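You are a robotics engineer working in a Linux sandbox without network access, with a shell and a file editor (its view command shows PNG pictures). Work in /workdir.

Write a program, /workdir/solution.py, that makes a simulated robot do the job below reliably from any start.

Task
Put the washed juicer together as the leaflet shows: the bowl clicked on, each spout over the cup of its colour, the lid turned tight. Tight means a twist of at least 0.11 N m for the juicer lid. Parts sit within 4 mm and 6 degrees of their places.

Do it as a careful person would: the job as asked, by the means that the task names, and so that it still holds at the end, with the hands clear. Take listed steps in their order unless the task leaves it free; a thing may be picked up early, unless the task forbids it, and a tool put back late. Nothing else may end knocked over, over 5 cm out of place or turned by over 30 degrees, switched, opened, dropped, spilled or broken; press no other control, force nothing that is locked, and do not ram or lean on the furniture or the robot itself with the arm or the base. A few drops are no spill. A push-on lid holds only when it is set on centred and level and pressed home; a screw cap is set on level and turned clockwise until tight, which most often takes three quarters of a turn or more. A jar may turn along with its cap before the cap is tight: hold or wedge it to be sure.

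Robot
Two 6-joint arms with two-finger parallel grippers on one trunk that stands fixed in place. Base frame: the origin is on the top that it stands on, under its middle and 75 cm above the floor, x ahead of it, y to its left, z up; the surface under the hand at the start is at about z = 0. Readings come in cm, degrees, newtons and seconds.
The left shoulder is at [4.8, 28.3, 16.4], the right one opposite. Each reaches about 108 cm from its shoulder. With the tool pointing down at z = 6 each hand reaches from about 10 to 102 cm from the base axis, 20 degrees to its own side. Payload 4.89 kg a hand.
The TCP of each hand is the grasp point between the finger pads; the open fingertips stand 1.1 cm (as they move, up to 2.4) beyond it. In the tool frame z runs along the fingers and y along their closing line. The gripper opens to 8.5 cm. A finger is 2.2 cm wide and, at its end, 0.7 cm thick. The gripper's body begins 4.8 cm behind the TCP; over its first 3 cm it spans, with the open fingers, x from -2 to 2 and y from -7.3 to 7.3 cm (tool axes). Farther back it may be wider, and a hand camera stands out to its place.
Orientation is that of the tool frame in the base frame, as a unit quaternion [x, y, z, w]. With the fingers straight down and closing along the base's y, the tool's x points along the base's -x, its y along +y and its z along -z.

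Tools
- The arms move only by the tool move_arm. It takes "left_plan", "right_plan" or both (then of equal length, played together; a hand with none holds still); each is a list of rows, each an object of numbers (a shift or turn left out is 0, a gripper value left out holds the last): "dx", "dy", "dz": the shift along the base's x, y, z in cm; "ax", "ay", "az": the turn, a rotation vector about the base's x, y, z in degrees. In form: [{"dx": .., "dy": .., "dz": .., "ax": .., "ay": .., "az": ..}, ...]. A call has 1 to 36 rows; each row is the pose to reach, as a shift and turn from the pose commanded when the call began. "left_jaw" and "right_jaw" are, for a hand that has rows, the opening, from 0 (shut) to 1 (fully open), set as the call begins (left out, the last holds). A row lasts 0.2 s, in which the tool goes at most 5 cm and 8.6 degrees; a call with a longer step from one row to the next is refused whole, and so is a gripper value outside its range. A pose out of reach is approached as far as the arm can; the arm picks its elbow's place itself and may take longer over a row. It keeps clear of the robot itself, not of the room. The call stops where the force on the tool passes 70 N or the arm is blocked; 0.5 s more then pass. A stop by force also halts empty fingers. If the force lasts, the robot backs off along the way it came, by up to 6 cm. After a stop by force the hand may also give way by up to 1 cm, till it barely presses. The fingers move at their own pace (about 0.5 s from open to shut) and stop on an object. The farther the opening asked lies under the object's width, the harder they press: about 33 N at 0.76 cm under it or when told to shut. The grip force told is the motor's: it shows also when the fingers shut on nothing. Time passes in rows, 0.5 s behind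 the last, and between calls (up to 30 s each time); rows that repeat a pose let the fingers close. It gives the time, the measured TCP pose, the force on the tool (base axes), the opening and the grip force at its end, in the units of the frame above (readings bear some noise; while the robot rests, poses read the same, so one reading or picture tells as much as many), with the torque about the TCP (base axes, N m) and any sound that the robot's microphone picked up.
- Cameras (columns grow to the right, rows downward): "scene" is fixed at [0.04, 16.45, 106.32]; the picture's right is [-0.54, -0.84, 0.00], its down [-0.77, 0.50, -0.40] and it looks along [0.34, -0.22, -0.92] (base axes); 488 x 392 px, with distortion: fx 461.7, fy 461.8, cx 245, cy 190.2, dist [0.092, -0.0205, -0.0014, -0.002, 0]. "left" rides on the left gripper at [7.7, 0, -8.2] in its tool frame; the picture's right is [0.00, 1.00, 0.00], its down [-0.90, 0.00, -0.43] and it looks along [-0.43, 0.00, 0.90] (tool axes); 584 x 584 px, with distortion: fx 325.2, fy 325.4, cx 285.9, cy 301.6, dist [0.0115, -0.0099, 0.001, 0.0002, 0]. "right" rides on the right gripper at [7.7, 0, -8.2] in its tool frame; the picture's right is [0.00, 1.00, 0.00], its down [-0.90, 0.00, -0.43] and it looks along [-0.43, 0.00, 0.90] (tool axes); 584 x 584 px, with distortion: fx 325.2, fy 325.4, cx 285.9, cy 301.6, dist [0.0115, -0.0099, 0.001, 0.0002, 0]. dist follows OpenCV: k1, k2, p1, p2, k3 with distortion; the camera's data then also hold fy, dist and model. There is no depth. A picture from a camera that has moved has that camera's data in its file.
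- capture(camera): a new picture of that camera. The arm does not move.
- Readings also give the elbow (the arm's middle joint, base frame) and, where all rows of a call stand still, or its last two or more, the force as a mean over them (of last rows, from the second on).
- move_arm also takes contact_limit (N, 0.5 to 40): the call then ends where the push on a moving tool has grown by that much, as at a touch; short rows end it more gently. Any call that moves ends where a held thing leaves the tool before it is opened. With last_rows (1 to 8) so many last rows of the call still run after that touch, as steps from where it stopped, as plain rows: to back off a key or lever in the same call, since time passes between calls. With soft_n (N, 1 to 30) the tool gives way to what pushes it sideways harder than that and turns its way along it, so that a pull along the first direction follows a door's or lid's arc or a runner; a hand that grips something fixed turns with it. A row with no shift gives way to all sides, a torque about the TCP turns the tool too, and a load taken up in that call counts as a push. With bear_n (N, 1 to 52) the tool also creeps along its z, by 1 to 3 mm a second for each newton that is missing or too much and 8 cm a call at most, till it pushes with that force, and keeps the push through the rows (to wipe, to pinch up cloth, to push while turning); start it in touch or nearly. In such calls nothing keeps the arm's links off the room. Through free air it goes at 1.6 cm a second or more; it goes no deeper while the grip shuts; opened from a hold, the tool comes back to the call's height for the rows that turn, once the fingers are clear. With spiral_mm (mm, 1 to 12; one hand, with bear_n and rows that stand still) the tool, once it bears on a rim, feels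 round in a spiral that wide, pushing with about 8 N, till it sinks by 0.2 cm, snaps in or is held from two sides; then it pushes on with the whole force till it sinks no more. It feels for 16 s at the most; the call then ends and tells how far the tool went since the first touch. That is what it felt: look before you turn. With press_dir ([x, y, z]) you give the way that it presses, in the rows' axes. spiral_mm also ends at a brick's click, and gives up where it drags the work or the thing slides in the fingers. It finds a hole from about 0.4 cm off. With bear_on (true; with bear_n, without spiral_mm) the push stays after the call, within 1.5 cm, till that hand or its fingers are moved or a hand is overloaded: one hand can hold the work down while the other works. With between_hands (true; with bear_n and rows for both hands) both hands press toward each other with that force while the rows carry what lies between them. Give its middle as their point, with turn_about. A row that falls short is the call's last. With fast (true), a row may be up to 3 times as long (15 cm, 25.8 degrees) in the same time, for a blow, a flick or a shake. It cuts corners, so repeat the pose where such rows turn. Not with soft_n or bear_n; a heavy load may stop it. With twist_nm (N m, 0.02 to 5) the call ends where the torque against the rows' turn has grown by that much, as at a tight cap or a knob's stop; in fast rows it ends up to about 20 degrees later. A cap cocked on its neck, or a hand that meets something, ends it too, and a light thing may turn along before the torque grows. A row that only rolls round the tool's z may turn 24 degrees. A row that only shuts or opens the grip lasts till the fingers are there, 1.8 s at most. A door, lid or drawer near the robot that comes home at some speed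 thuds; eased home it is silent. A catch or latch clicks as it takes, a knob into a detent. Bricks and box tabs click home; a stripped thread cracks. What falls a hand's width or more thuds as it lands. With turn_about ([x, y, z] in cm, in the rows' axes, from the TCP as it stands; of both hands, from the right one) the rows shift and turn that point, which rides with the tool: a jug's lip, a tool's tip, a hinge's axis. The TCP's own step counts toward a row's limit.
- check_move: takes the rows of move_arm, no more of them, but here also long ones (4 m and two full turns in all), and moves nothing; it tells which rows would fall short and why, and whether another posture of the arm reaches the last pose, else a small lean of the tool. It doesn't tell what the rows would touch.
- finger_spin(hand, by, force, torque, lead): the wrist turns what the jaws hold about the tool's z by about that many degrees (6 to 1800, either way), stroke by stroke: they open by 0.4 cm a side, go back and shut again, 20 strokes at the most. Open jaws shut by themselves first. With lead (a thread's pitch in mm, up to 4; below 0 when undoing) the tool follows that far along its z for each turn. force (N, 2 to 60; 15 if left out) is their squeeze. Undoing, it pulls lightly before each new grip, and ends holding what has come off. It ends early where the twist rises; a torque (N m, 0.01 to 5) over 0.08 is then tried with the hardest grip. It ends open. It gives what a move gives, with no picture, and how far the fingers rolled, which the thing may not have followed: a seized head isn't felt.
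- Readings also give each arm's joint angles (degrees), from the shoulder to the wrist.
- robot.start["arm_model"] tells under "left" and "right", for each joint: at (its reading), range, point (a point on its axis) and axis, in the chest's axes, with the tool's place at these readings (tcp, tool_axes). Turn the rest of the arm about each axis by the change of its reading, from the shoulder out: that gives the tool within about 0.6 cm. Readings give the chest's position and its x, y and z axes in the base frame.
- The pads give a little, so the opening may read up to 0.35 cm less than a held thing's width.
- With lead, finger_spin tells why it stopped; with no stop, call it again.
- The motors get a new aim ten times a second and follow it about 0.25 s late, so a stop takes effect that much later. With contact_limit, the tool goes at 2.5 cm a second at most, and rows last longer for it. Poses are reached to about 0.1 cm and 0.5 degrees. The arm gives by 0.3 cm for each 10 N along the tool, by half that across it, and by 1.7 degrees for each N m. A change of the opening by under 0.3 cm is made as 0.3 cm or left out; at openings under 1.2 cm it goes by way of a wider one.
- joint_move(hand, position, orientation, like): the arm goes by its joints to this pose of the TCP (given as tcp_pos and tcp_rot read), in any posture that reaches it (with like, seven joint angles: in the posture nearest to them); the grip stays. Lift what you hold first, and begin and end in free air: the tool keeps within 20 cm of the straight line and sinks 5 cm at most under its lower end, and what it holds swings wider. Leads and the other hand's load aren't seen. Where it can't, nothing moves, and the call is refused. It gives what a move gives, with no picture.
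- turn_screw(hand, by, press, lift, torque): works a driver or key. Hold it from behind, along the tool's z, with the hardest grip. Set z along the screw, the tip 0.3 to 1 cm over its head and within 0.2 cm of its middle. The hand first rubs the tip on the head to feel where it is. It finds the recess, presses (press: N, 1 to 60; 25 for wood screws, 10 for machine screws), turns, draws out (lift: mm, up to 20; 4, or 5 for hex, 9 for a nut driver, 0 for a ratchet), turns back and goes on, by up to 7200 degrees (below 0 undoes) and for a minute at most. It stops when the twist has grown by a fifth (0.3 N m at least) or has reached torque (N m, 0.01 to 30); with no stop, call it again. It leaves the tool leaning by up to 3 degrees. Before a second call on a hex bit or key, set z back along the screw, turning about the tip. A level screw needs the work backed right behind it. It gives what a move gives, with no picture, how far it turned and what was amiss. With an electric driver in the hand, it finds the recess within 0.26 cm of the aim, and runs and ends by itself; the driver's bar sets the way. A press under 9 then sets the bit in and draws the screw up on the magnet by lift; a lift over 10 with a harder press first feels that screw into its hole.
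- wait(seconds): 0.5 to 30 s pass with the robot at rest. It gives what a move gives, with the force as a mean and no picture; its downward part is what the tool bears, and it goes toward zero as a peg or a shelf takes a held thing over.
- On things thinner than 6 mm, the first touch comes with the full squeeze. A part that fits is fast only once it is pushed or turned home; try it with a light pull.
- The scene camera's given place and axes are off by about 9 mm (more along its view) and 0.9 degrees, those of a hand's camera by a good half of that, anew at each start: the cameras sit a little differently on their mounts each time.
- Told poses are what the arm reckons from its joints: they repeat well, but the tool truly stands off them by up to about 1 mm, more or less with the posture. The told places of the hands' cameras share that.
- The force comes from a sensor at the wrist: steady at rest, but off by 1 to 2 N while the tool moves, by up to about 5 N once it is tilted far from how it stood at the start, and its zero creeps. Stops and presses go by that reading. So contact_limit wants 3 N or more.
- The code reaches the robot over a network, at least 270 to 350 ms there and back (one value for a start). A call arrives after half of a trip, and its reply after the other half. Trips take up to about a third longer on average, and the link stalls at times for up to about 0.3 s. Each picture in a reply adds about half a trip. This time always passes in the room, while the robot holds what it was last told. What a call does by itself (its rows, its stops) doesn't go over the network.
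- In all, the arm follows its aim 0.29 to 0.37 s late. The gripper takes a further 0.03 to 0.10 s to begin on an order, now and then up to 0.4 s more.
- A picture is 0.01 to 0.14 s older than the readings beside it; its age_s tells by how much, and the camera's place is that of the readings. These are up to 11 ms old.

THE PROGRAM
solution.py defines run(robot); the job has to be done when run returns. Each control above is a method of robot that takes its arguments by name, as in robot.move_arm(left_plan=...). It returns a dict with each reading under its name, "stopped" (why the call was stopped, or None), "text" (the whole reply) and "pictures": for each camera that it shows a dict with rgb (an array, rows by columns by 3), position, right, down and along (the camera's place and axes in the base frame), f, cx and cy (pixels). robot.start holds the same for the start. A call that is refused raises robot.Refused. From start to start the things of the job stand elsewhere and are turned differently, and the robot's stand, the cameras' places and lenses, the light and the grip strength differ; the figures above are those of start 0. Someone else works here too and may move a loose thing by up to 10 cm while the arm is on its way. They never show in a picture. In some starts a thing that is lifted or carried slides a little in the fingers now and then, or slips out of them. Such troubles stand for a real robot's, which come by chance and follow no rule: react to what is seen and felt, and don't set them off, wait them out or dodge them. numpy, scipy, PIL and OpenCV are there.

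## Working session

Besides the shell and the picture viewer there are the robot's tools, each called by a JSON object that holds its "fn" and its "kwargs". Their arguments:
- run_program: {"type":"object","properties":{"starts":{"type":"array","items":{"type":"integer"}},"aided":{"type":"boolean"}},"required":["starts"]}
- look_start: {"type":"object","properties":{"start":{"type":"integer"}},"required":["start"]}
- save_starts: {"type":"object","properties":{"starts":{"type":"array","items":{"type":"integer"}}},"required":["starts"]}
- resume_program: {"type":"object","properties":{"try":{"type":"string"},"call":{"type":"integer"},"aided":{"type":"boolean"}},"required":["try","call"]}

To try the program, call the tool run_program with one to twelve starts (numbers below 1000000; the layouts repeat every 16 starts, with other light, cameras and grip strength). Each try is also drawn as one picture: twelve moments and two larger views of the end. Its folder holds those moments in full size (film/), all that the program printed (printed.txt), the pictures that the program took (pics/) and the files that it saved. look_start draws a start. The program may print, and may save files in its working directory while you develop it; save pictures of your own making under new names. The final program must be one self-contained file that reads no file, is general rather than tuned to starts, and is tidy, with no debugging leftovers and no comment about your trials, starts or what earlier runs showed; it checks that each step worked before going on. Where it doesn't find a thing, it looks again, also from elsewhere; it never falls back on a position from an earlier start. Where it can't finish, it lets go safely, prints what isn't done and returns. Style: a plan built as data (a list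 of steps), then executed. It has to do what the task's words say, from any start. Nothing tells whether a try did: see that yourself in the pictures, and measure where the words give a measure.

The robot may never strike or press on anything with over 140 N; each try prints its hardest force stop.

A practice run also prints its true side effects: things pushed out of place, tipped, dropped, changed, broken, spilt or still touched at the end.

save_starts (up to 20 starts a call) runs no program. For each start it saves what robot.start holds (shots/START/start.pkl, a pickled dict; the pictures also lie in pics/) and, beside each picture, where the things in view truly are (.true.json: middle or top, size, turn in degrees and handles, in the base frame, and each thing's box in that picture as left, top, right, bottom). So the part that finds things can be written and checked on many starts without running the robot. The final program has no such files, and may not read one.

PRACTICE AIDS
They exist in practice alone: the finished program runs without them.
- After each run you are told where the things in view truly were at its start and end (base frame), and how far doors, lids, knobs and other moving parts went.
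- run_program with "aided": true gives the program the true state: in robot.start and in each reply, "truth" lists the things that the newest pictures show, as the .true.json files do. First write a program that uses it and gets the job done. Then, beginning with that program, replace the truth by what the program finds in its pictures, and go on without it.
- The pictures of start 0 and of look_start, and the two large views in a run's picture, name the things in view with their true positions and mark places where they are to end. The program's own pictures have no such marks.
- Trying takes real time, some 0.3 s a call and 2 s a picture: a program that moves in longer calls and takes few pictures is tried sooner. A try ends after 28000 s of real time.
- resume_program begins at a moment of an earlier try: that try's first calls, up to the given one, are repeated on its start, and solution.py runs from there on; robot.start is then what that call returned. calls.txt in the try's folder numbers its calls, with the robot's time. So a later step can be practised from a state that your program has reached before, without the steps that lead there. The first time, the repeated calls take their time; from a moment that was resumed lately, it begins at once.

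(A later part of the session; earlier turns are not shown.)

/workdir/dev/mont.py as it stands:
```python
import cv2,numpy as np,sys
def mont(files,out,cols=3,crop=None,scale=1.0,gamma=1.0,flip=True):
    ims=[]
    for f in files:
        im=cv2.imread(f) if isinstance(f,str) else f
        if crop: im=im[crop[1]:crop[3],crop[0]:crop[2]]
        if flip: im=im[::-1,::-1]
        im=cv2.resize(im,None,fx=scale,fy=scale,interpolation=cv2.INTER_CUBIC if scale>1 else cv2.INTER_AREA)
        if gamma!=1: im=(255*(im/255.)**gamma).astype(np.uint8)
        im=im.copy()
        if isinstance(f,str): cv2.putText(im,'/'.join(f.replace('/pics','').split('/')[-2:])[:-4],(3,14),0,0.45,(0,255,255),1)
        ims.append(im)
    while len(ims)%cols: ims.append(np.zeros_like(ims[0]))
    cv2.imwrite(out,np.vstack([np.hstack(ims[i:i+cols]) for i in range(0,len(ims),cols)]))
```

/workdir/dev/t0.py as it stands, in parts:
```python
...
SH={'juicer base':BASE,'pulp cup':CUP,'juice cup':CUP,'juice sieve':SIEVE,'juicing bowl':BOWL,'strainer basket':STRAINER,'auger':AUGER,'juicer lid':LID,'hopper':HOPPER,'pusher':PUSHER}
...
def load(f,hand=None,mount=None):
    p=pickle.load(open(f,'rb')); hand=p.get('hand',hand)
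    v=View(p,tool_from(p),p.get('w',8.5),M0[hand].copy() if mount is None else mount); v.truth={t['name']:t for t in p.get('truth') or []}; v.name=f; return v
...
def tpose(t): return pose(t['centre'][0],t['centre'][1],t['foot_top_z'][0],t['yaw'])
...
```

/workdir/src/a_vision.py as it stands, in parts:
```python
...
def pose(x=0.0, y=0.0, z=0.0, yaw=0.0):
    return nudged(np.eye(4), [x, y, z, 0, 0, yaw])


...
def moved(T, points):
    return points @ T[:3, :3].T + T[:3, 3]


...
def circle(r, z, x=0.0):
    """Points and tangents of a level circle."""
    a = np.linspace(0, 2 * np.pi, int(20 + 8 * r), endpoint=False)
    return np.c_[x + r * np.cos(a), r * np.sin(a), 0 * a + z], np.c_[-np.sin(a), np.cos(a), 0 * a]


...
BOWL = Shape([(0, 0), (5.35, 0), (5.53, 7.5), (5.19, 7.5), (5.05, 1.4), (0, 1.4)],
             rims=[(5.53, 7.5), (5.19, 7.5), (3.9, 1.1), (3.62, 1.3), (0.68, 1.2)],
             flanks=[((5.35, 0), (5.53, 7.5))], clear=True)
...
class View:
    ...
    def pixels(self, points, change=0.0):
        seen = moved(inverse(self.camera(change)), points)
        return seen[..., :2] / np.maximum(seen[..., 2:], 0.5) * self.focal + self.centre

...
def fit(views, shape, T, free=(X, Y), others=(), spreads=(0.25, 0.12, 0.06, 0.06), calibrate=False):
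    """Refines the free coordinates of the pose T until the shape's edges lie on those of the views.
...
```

View /workdir/pics/a.png

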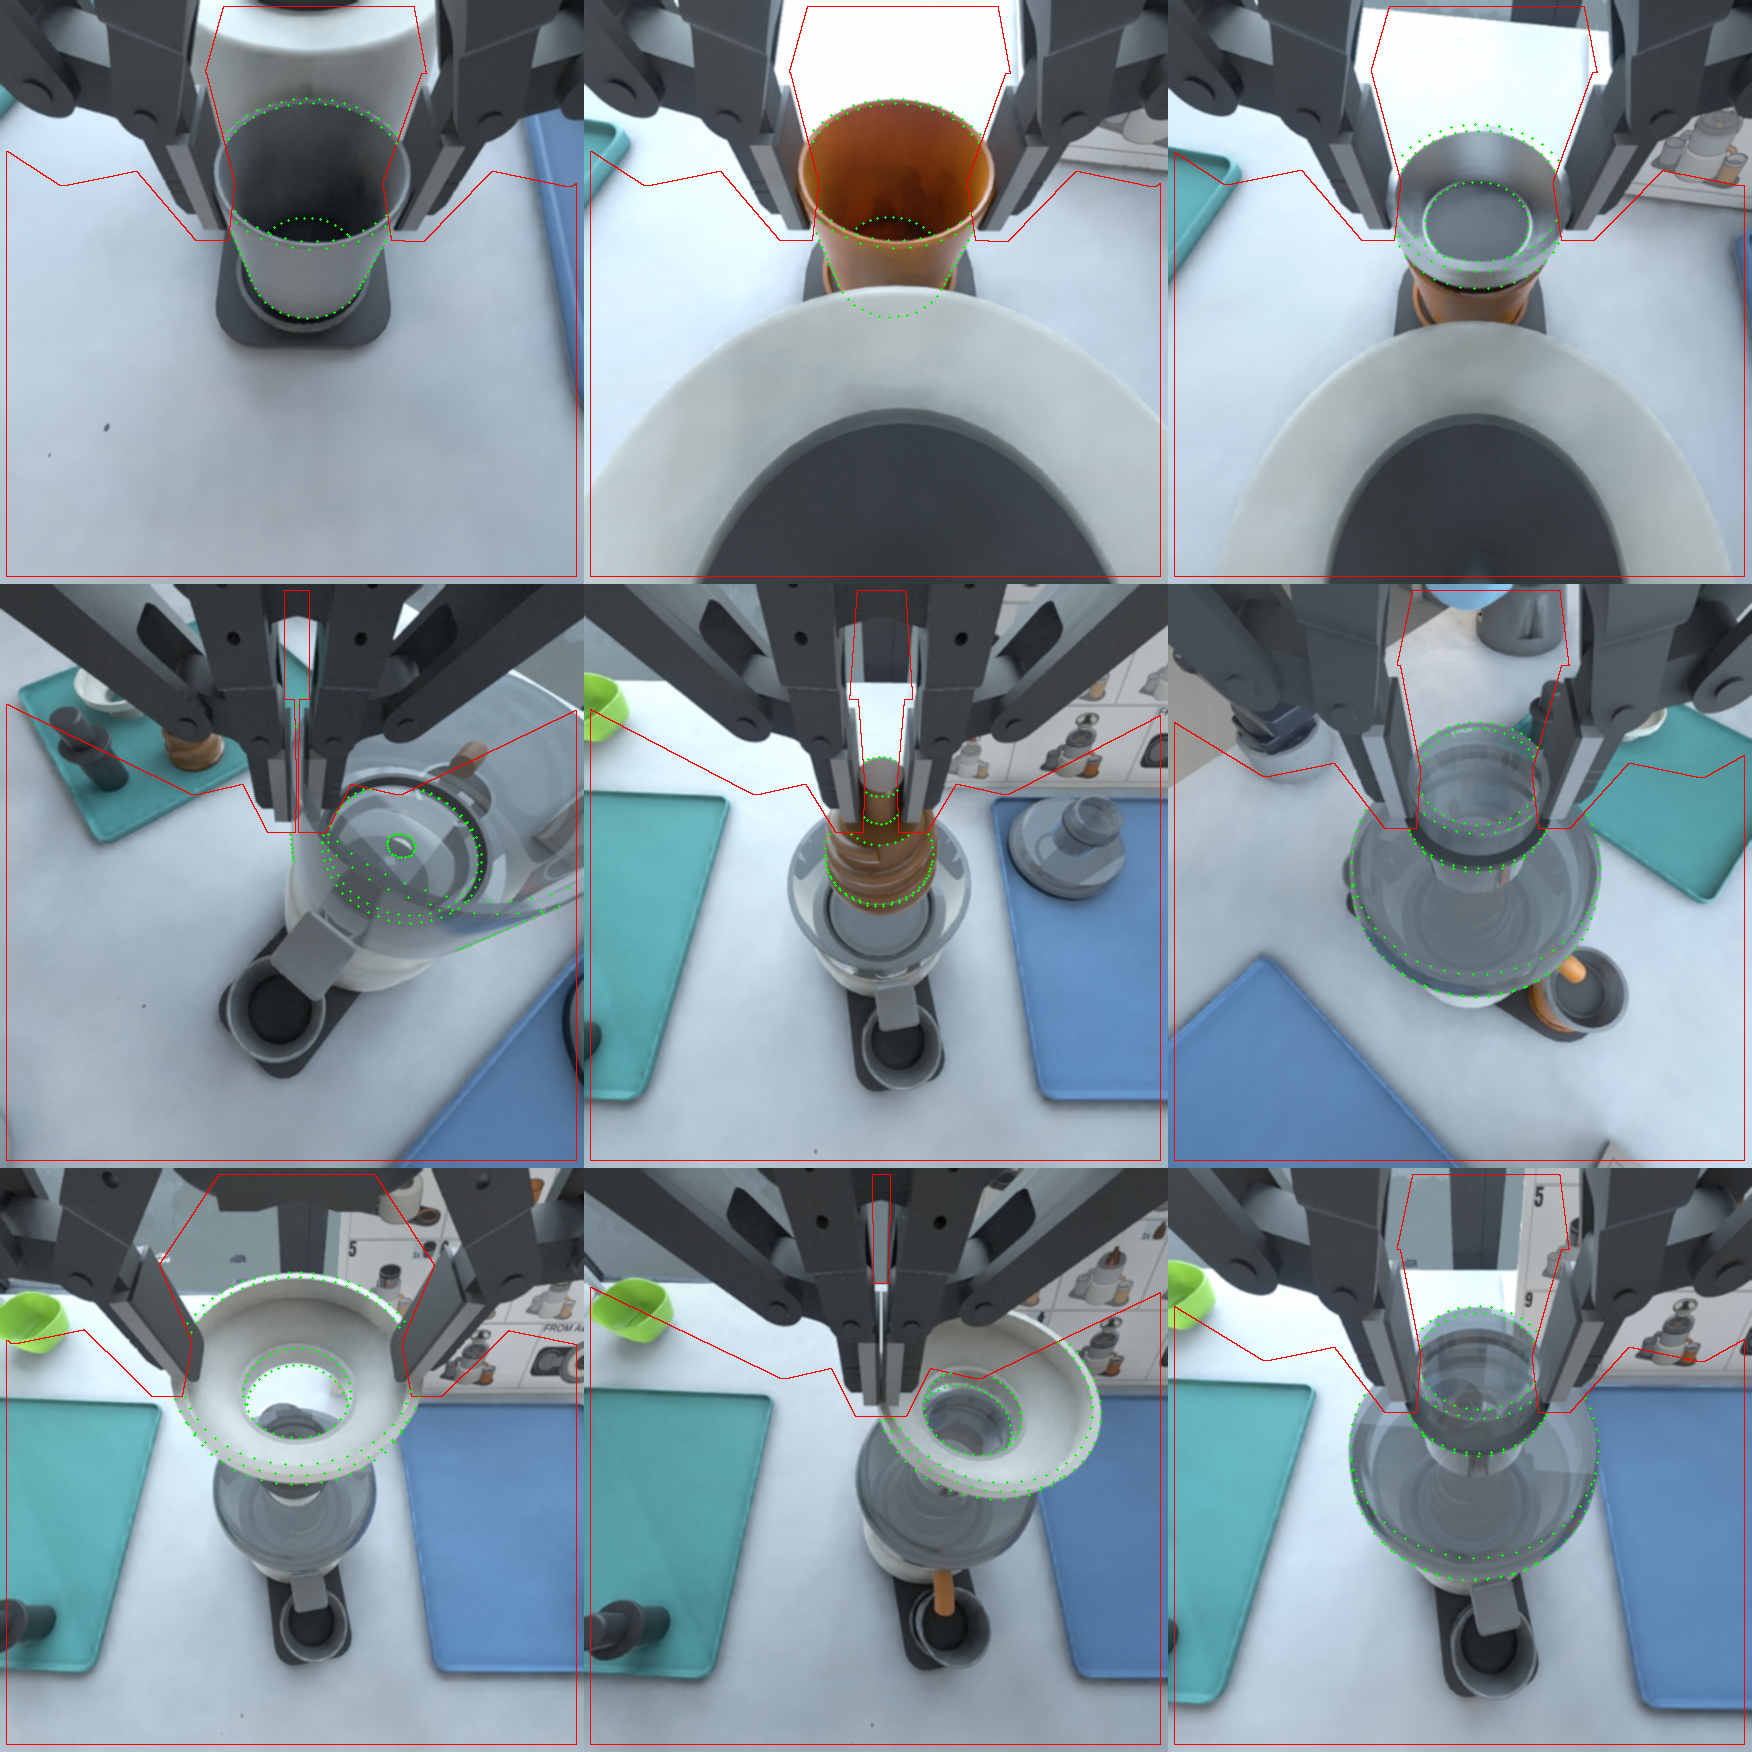

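```bash
cd /workdir; cat > dev/t1.py <<'EOF'
from t0 import *
d4='/workdir/runs/004_start0/';d5='/workdir/runs/005_start0/';d='/workdir/runs/006_start0/';e='/workdir/runs/008_start0/'
def crop(v,T,shape,size=620,z=1.1,gamma=.7,r=None):
    P=moved(T,np.vstack([circle(r or shape.radius,0)[0],circle(r or shape.radius,shape.height)[0]])); px=v.pixels(P).clip(0,584)
    c=(px.max(0)+px.min(0))/2; sc=size/((px.max(0)-px.min(0)).max()*z); A=np.array([[sc,0,size/2-sc*c[0]],[0,sc,size/2-sc*c[1]]])
    p=pickle.load(open(v.name,'rb'))['rgb']
    return cv2.warpAffine((255*(p[:,:,::-1]/255.)**gamma).astype(np.uint8),A,(size,size),flags=cv2.INTER_CUBIC)
if __name__=='__main__':
    L=[(d4+'bowl_top','left'),(d4+'bowl_side','left'),(d5+'low_left_2','left'),(d5+'low_left_4','left'),(d+'3juic_held','left'),(d+'3juic_look','left'),(d+'3juic_in','left'),(e+'snapped','left'),(e+'floor','left')]
    ims=[]
    for f,h in L:
        v=load(f+'.pkl',h); t=v.truth.get('juicing bowl'); print(f,t and t['centre'])
        ims.append(crop(v,tpose(t) if t else pose(43.7,27.6,.4),BOWL,r=8,z=1))
    mont(ims,'/workdir/pics/a.png',cols=3)
EOF
cd dev; python t1.py
```

```text
/workdir/runs/004_start0/bowl_top [43.7, 27.6, 4.2]
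/workdir/runs/004_start0/bowl_side [43.7, 27.6, 4.2]
/workdir/runs/005_start0/low_left_2 [43.7, 27.6, 4.2]
/workdir/runs/005_start0/low_left_4 [43.7, 27.6, 4.2]
/workdir/runs/006_start0/3juic_held [43.7, 27.5, 8.1]
/workdir/runs/006_start0/3juic_look [43.7, 27.6, 4.2]
/workdir/runs/006_start0/3juic_in [33.5, -4.0, 11.9]
/workdir/runs/008_start0/snapped [33.5, -3.9, 11.8]
/workdir/runs/008_start0/floor [33.5, -4.0, 11.9]
```

View /workdir/pics/a.png

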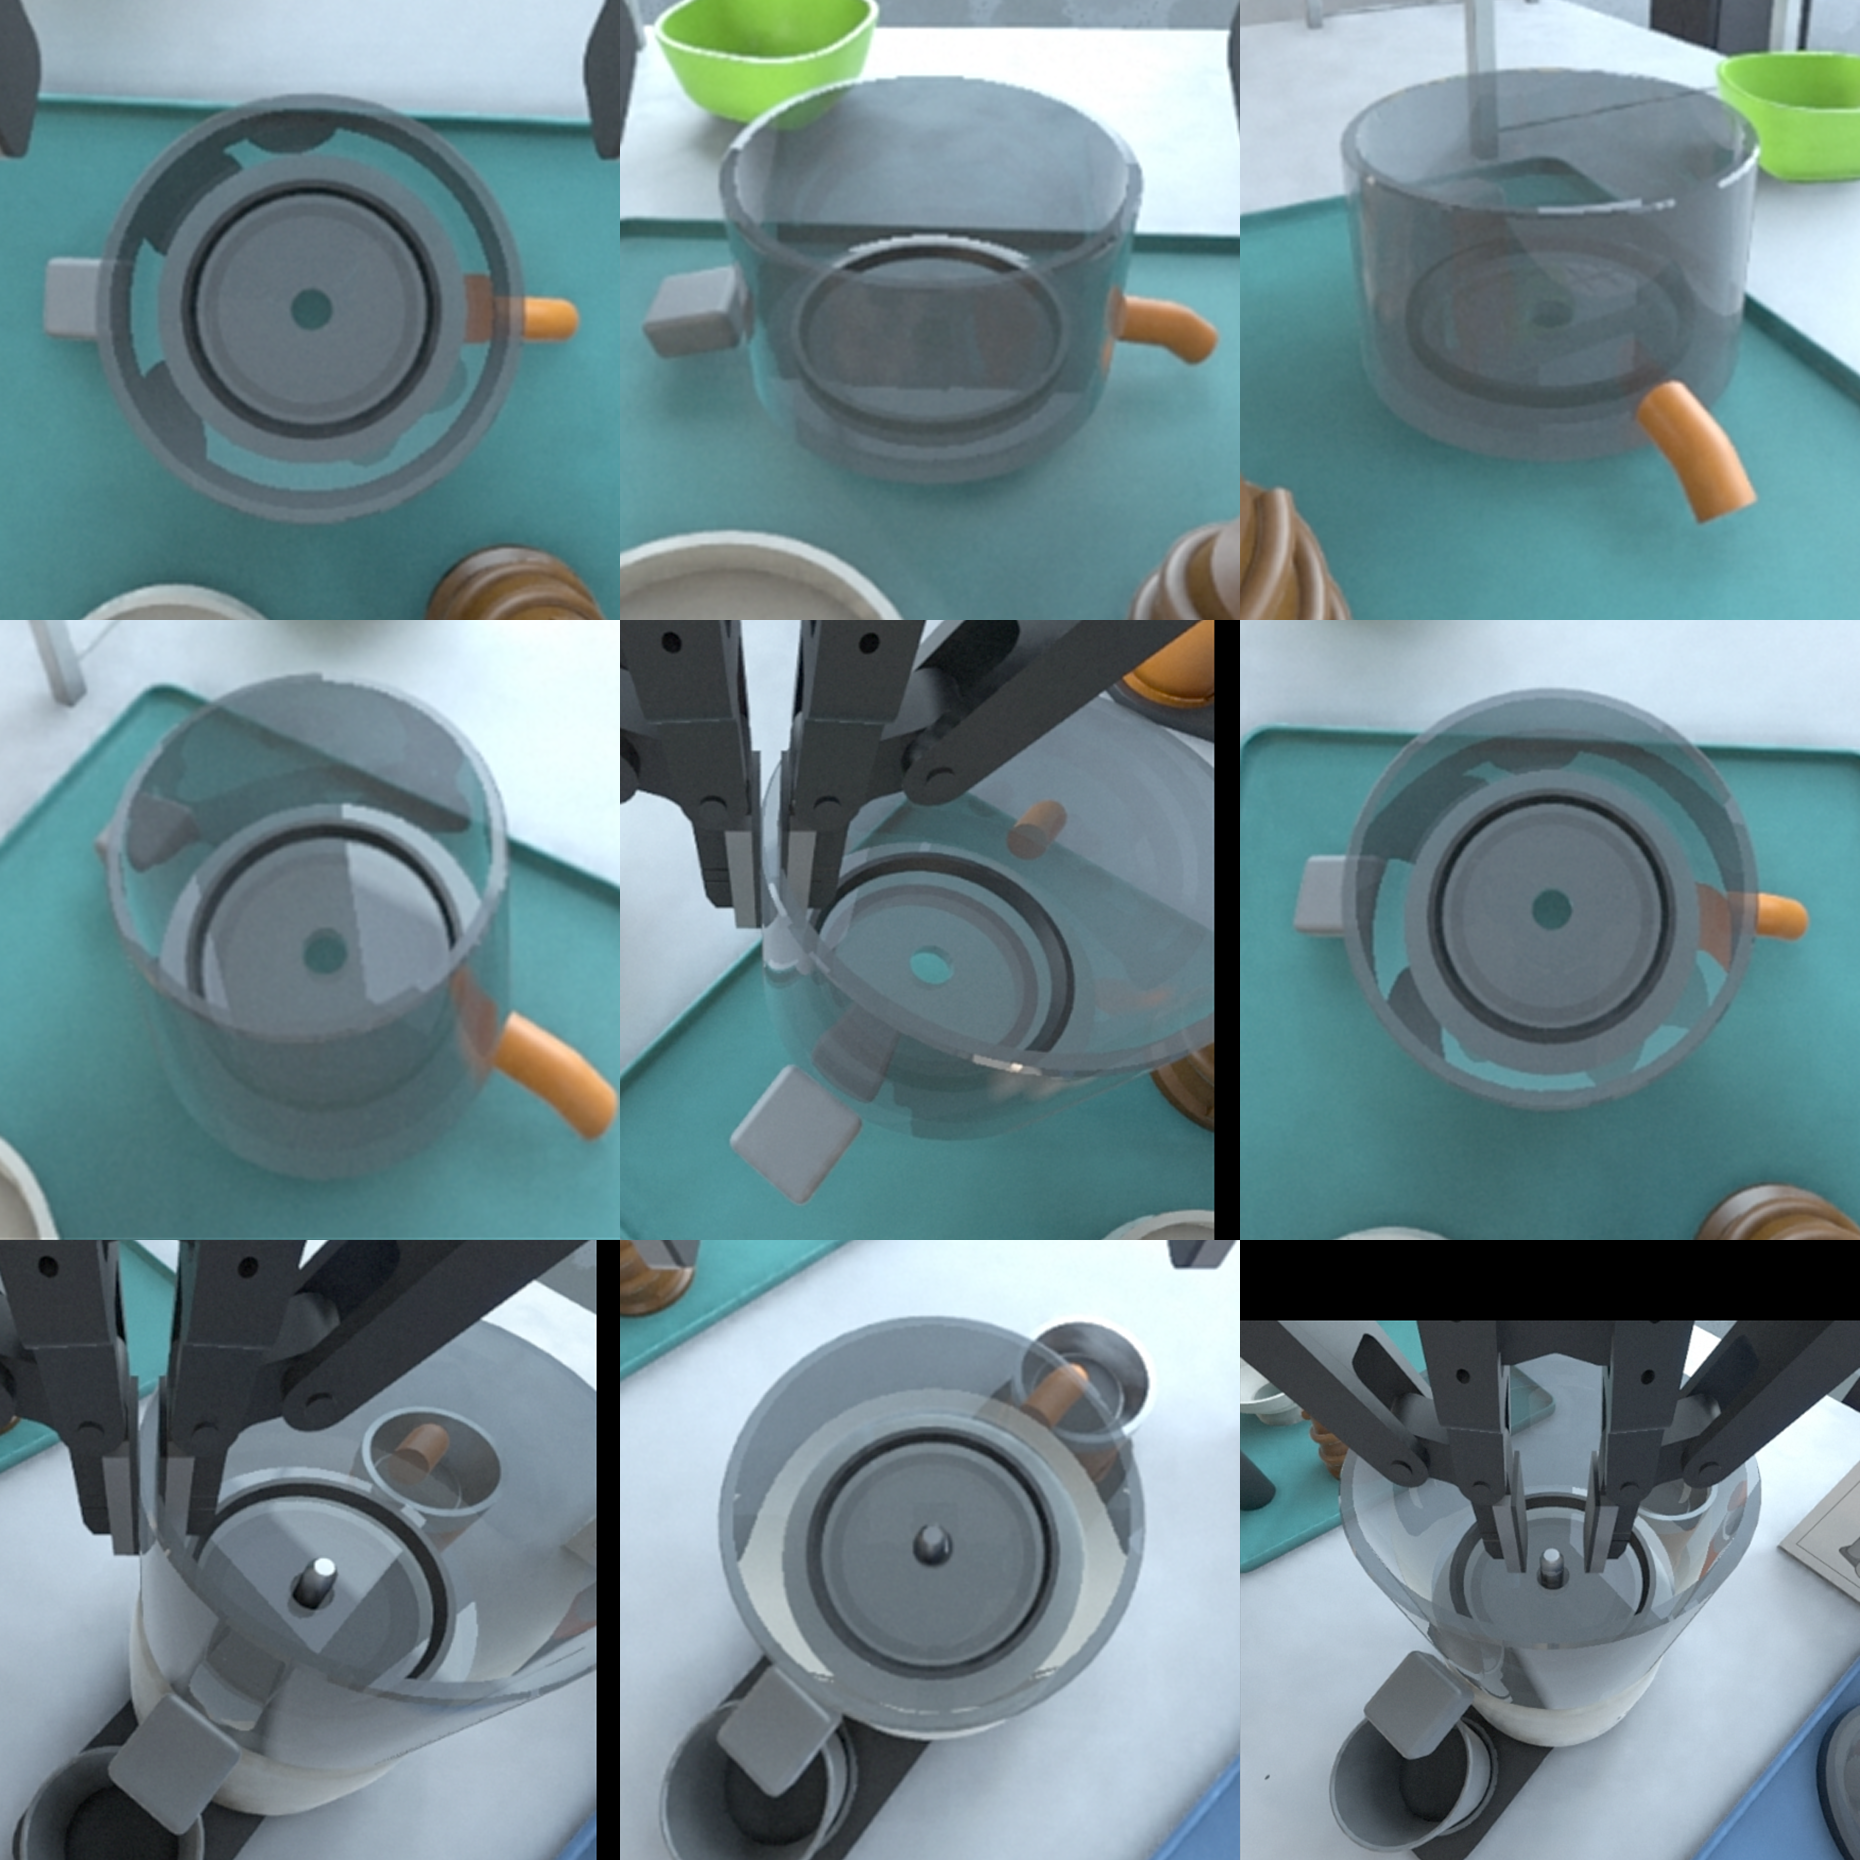

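```bash
cd /workdir; cat > dev/t2.py <<'EOF'
from t0 import *
d4='/workdir/runs/004_start0/';d5='/workdir/runs/005_start0/';d='/workdir/runs/006_start0/';e='/workdir/runs/008_start0/'
def tri(k): return [d4+k+s for s in ('_top','_v','_side')]
SETS={'juicing bowl':('left',tri('bowl')+[d5+'low_left_2',d5+'low_left_4',d+'3juic_look',d+'3juic_held',d+'3juic_hover',d+'3juic_in',d+'3juic_done',e+'snapped',e+'floor']),
'juicer lid':('right',tri('lid')+[d5+'low_right_2',d+'6juic_look',d+'6juic_held',d+'6juic_hover',e+'l_pre',e+'l_hover',e+'l_done',d+'6juic_done']),
'auger':('left',tri('auger')+[d5+'low_left_0',d+'5auge_look',d+'5auge_held',d+'5auge_hover',e+'a_pre',e+'a_hover',e+'a_done']),
'hopper':('left',tri('hopper')+[d5+'low_left_0',d5+'low_left_1',d+'7hopp_look',d+'7hopp_done',e+'h_pre',e+'h_held',e+'h_hover',e+'h_depth']),
'strainer basket':('right',tri('basket')+[d5+'low_right_4',d+'4stra_look',e+'s_pre']),
'pusher':('left',tri('pusher')+[d4+'auger_side',d5+'low_left_1',d+'8push_look',e+'a_pre']),
'juice sieve':('right',tri('sieve')+[d5+'low_right_5',d+'2juic_look',d+'2juic_held',d+'2juic_hover',d+'2juic_done']),
'pulp cup':('right',tri('pulp')+[d5+'low_right_5',d+'0pulp_look',d+'0pulp_held',d+'0pulp_hover',d+'0pulp_done']),
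'juicer base':('right',tri('base')+[d5+'low_right_0']+[d5+f'cal_right_{i}' for i in range(10)]+[d+'1juic_hover',d+'2juic_hover',d+'2juic_done',d+'0pulp_done',d+'0pulp_hover'])}
def views(n):
    h,F=SETS[n]; out=[]
    for f in F:
        v=load(f+'.pkl',h); t=v.truth.get(n)
        if not t: print('no truth',f); continue
        if v.name.split('/')[-2]<'006': v.open[:]=1; v.open[380:]=0; v.open[380:480,200:380]=1
        T=pose(*t['centre'][:2],t['centre'][2]-SH[n].height/2 if t['foot_top_z'][0]>.5 else t['foot_top_z'][0],t['yaw']); T[:2,3]+=(0,-.1)
        out.append((v,T))
    return out
if __name__=='__main__':
  ims=[]
  for n in sys.argv[1:]:
    S=SH[n]; rr=np.arange(0.3,6.6,.02); zz=np.arange(-.5,9.0,.02); acc=0; cnt=0
    a=np.linspace(0,2*np.pi,90,endpoint=False)
    for v,T in views(n):
        T,q=fit([v],S,T,free=(X,Y),spreads=(.1,.06,.06))
        gx,gy=(cv2.Sobel(v.tone,-1,*o)/8 for o in((1,0),(0,1))); g=np.sqrt((gx**2+gy**2).sum(2)); g=g/(g+3*v.faint)
        G=v.grain/(np.linalg.norm(v.grain,axis=2,keepdims=True)+1e-6)*g[...,None]
        m=np.zeros((len(zz),len(rr))); c=m.copy()
        for t in a:
            P=np.stack(np.broadcast_arrays(rr[None]*np.cos(t),rr[None]*np.sin(t),zz[:,None]),-1)
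            px=v.pixels(moved(T,P)); dd=v.pixels(moved(T,P+[-.01*np.sin(t),.01*np.cos(t),0]))-px
            f=cv2.remap(np.float32(G),np.float32(px),None,1); o=cv2.remap(v.open,np.float32(px),None,0)
            m+=o*np.maximum(0,(f[...,0]*(dd[...,0]**2-dd[...,1]**2)+f[...,1]*2*dd[...,0]*dd[...,1])/(dd**2).sum(-1))**1; c+=o
        acc=acc+m; cnt=cnt+c
    H=np.float32(acc/np.maximum(cnt,1)); H=cv2.GaussianBlur(H,(0,0),1.5)
    mx=(H==cv2.dilate(H,np.ones((9,9))))&(H>.45*H.max()); I=np.argwhere(mx); I=I[np.argsort(-H[mx])][:14]
    print(n,[(round(float(rr[j]),2),round(float(zz[i]),2),round(float(H[i,j]),2)) for i,j in I])
    im=cv2.applyColorMap(np.uint8(255*H/H.max()),cv2.COLORMAP_TURBO)
    cv2.polylines(im,[np.int32((S.section-[.3,-.5])/.02)],True,(255,255,255),1)
    ims.append(im[::-1].copy())
  mont(ims,'/workdir/pics/a.png',cols=min(len(ims),5),flip=False,scale=1.2)
EOF
cd dev; python t2.py 'juicing bowl' 'juicer lid' auger hopper 'strainer basket' pusher 'juice sieve' 'pulp cup' 'juicer base'
```

```text
juicing bowl [(3.82, 1.4, 0.61), (5.56, 7.38, 0.57), (4.32, 1.54, 0.56), (4.26, 1.84, 0.56), (5.18, 7.48, 0.53), (0.7, 1.34, 0.53), (4.02, 1.9, 0.52), (3.8, 2.16, 0.51), (5.16, 1.42, 0.41), (5.3, 0.6, 0.36), (3.64, 0.82, 0.35), (5.4, -0.34, 0.32), (3.82, 4.78, 0.3), (3.26, 2.02, 0.28)]
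juicer lid [(2.64, 6.1, 0.6), (2.26, 7.44, 0.57), (5.44, 2.8, 0.51), (5.74, 2.2, 0.51), (1.98, 7.48, 0.51), (6.1, 0.74, 0.49), (2.16, 5.9, 0.46), (2.24, 6.12, 0.44), (6.14, 0.06, 0.42), (2.32, 6.46, 0.42), (1.82, 2.4, 0.42), (1.84, 7.2, 0.42), (1.94, 6.78, 0.4), (2.24, 2.76, 0.36)]
auger [(0.8, 7.4, 0.57), (3.06, 0.52, 0.51), (2.74, 3.0, 0.49), (2.98, 1.56, 0.48), (2.84, 2.5, 0.48), (1.7, 5.22, 0.46), (2.36, 4.46, 0.45), (2.44, 4.04, 0.45), (1.92, 5.22, 0.42), (1.86, 4.74, 0.4), (1.86, 5.64, 0.4), (1.84, 6.9, 0.31), (2.42, -0.48, 0.28), (2.42, 6.3, 0.27)]
hopper [(4.56, 3.26, 0.68), (2.3, 1.28, 0.64), (4.22, 3.26, 0.58), (2.24, 0.44, 0.54), (2.54, 1.26, 0.45), (4.24, 2.3, 0.39), (1.82, -0.32, 0.33), (4.66, 1.26, 0.33), (2.04, 2.8, 0.33), (3.96, 4.58, 0.31)]
strainer basket [(4.9, 7.3, 0.77), (4.5, 7.32, 0.7), (5.26, 5.92, 0.48), (4.26, 8.38, 0.43), (4.8, 6.5, 0.42), (3.3, -0.26, 0.42), (3.22, 0.32, 0.4)]
pusher [(2.22, 5.12, 0.62), (1.26, 7.88, 0.53), (1.06, 7.96, 0.47), (1.74, 0.12, 0.34), (1.2, 5.12, 0.31), (1.24, 5.58, 0.29)]
juice sieve [(2.94, 2.0, 0.75), (2.62, 1.98, 0.72), (1.86, 0.38, 0.56), (2.02, 0.22, 0.52), (2.92, 0.84, 0.49), (1.64, 0.64, 0.39)]
pulp cup [(2.66, 6.0, 0.7), (2.88, 5.98, 0.59), (2.48, -0.12, 0.51), (2.4, 0.36, 0.45), (2.58, 6.94, 0.4), (2.56, 7.08, 0.4), (2.64, 7.54, 0.37), (2.5, 8.58, 0.37), (2.58, 8.14, 0.35)]
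juicer base [(3.1, 8.32, 0.74), (2.98, 8.72, 0.7), (5.6, 7.96, 0.55), (0.5, 8.74, 0.41)]
```

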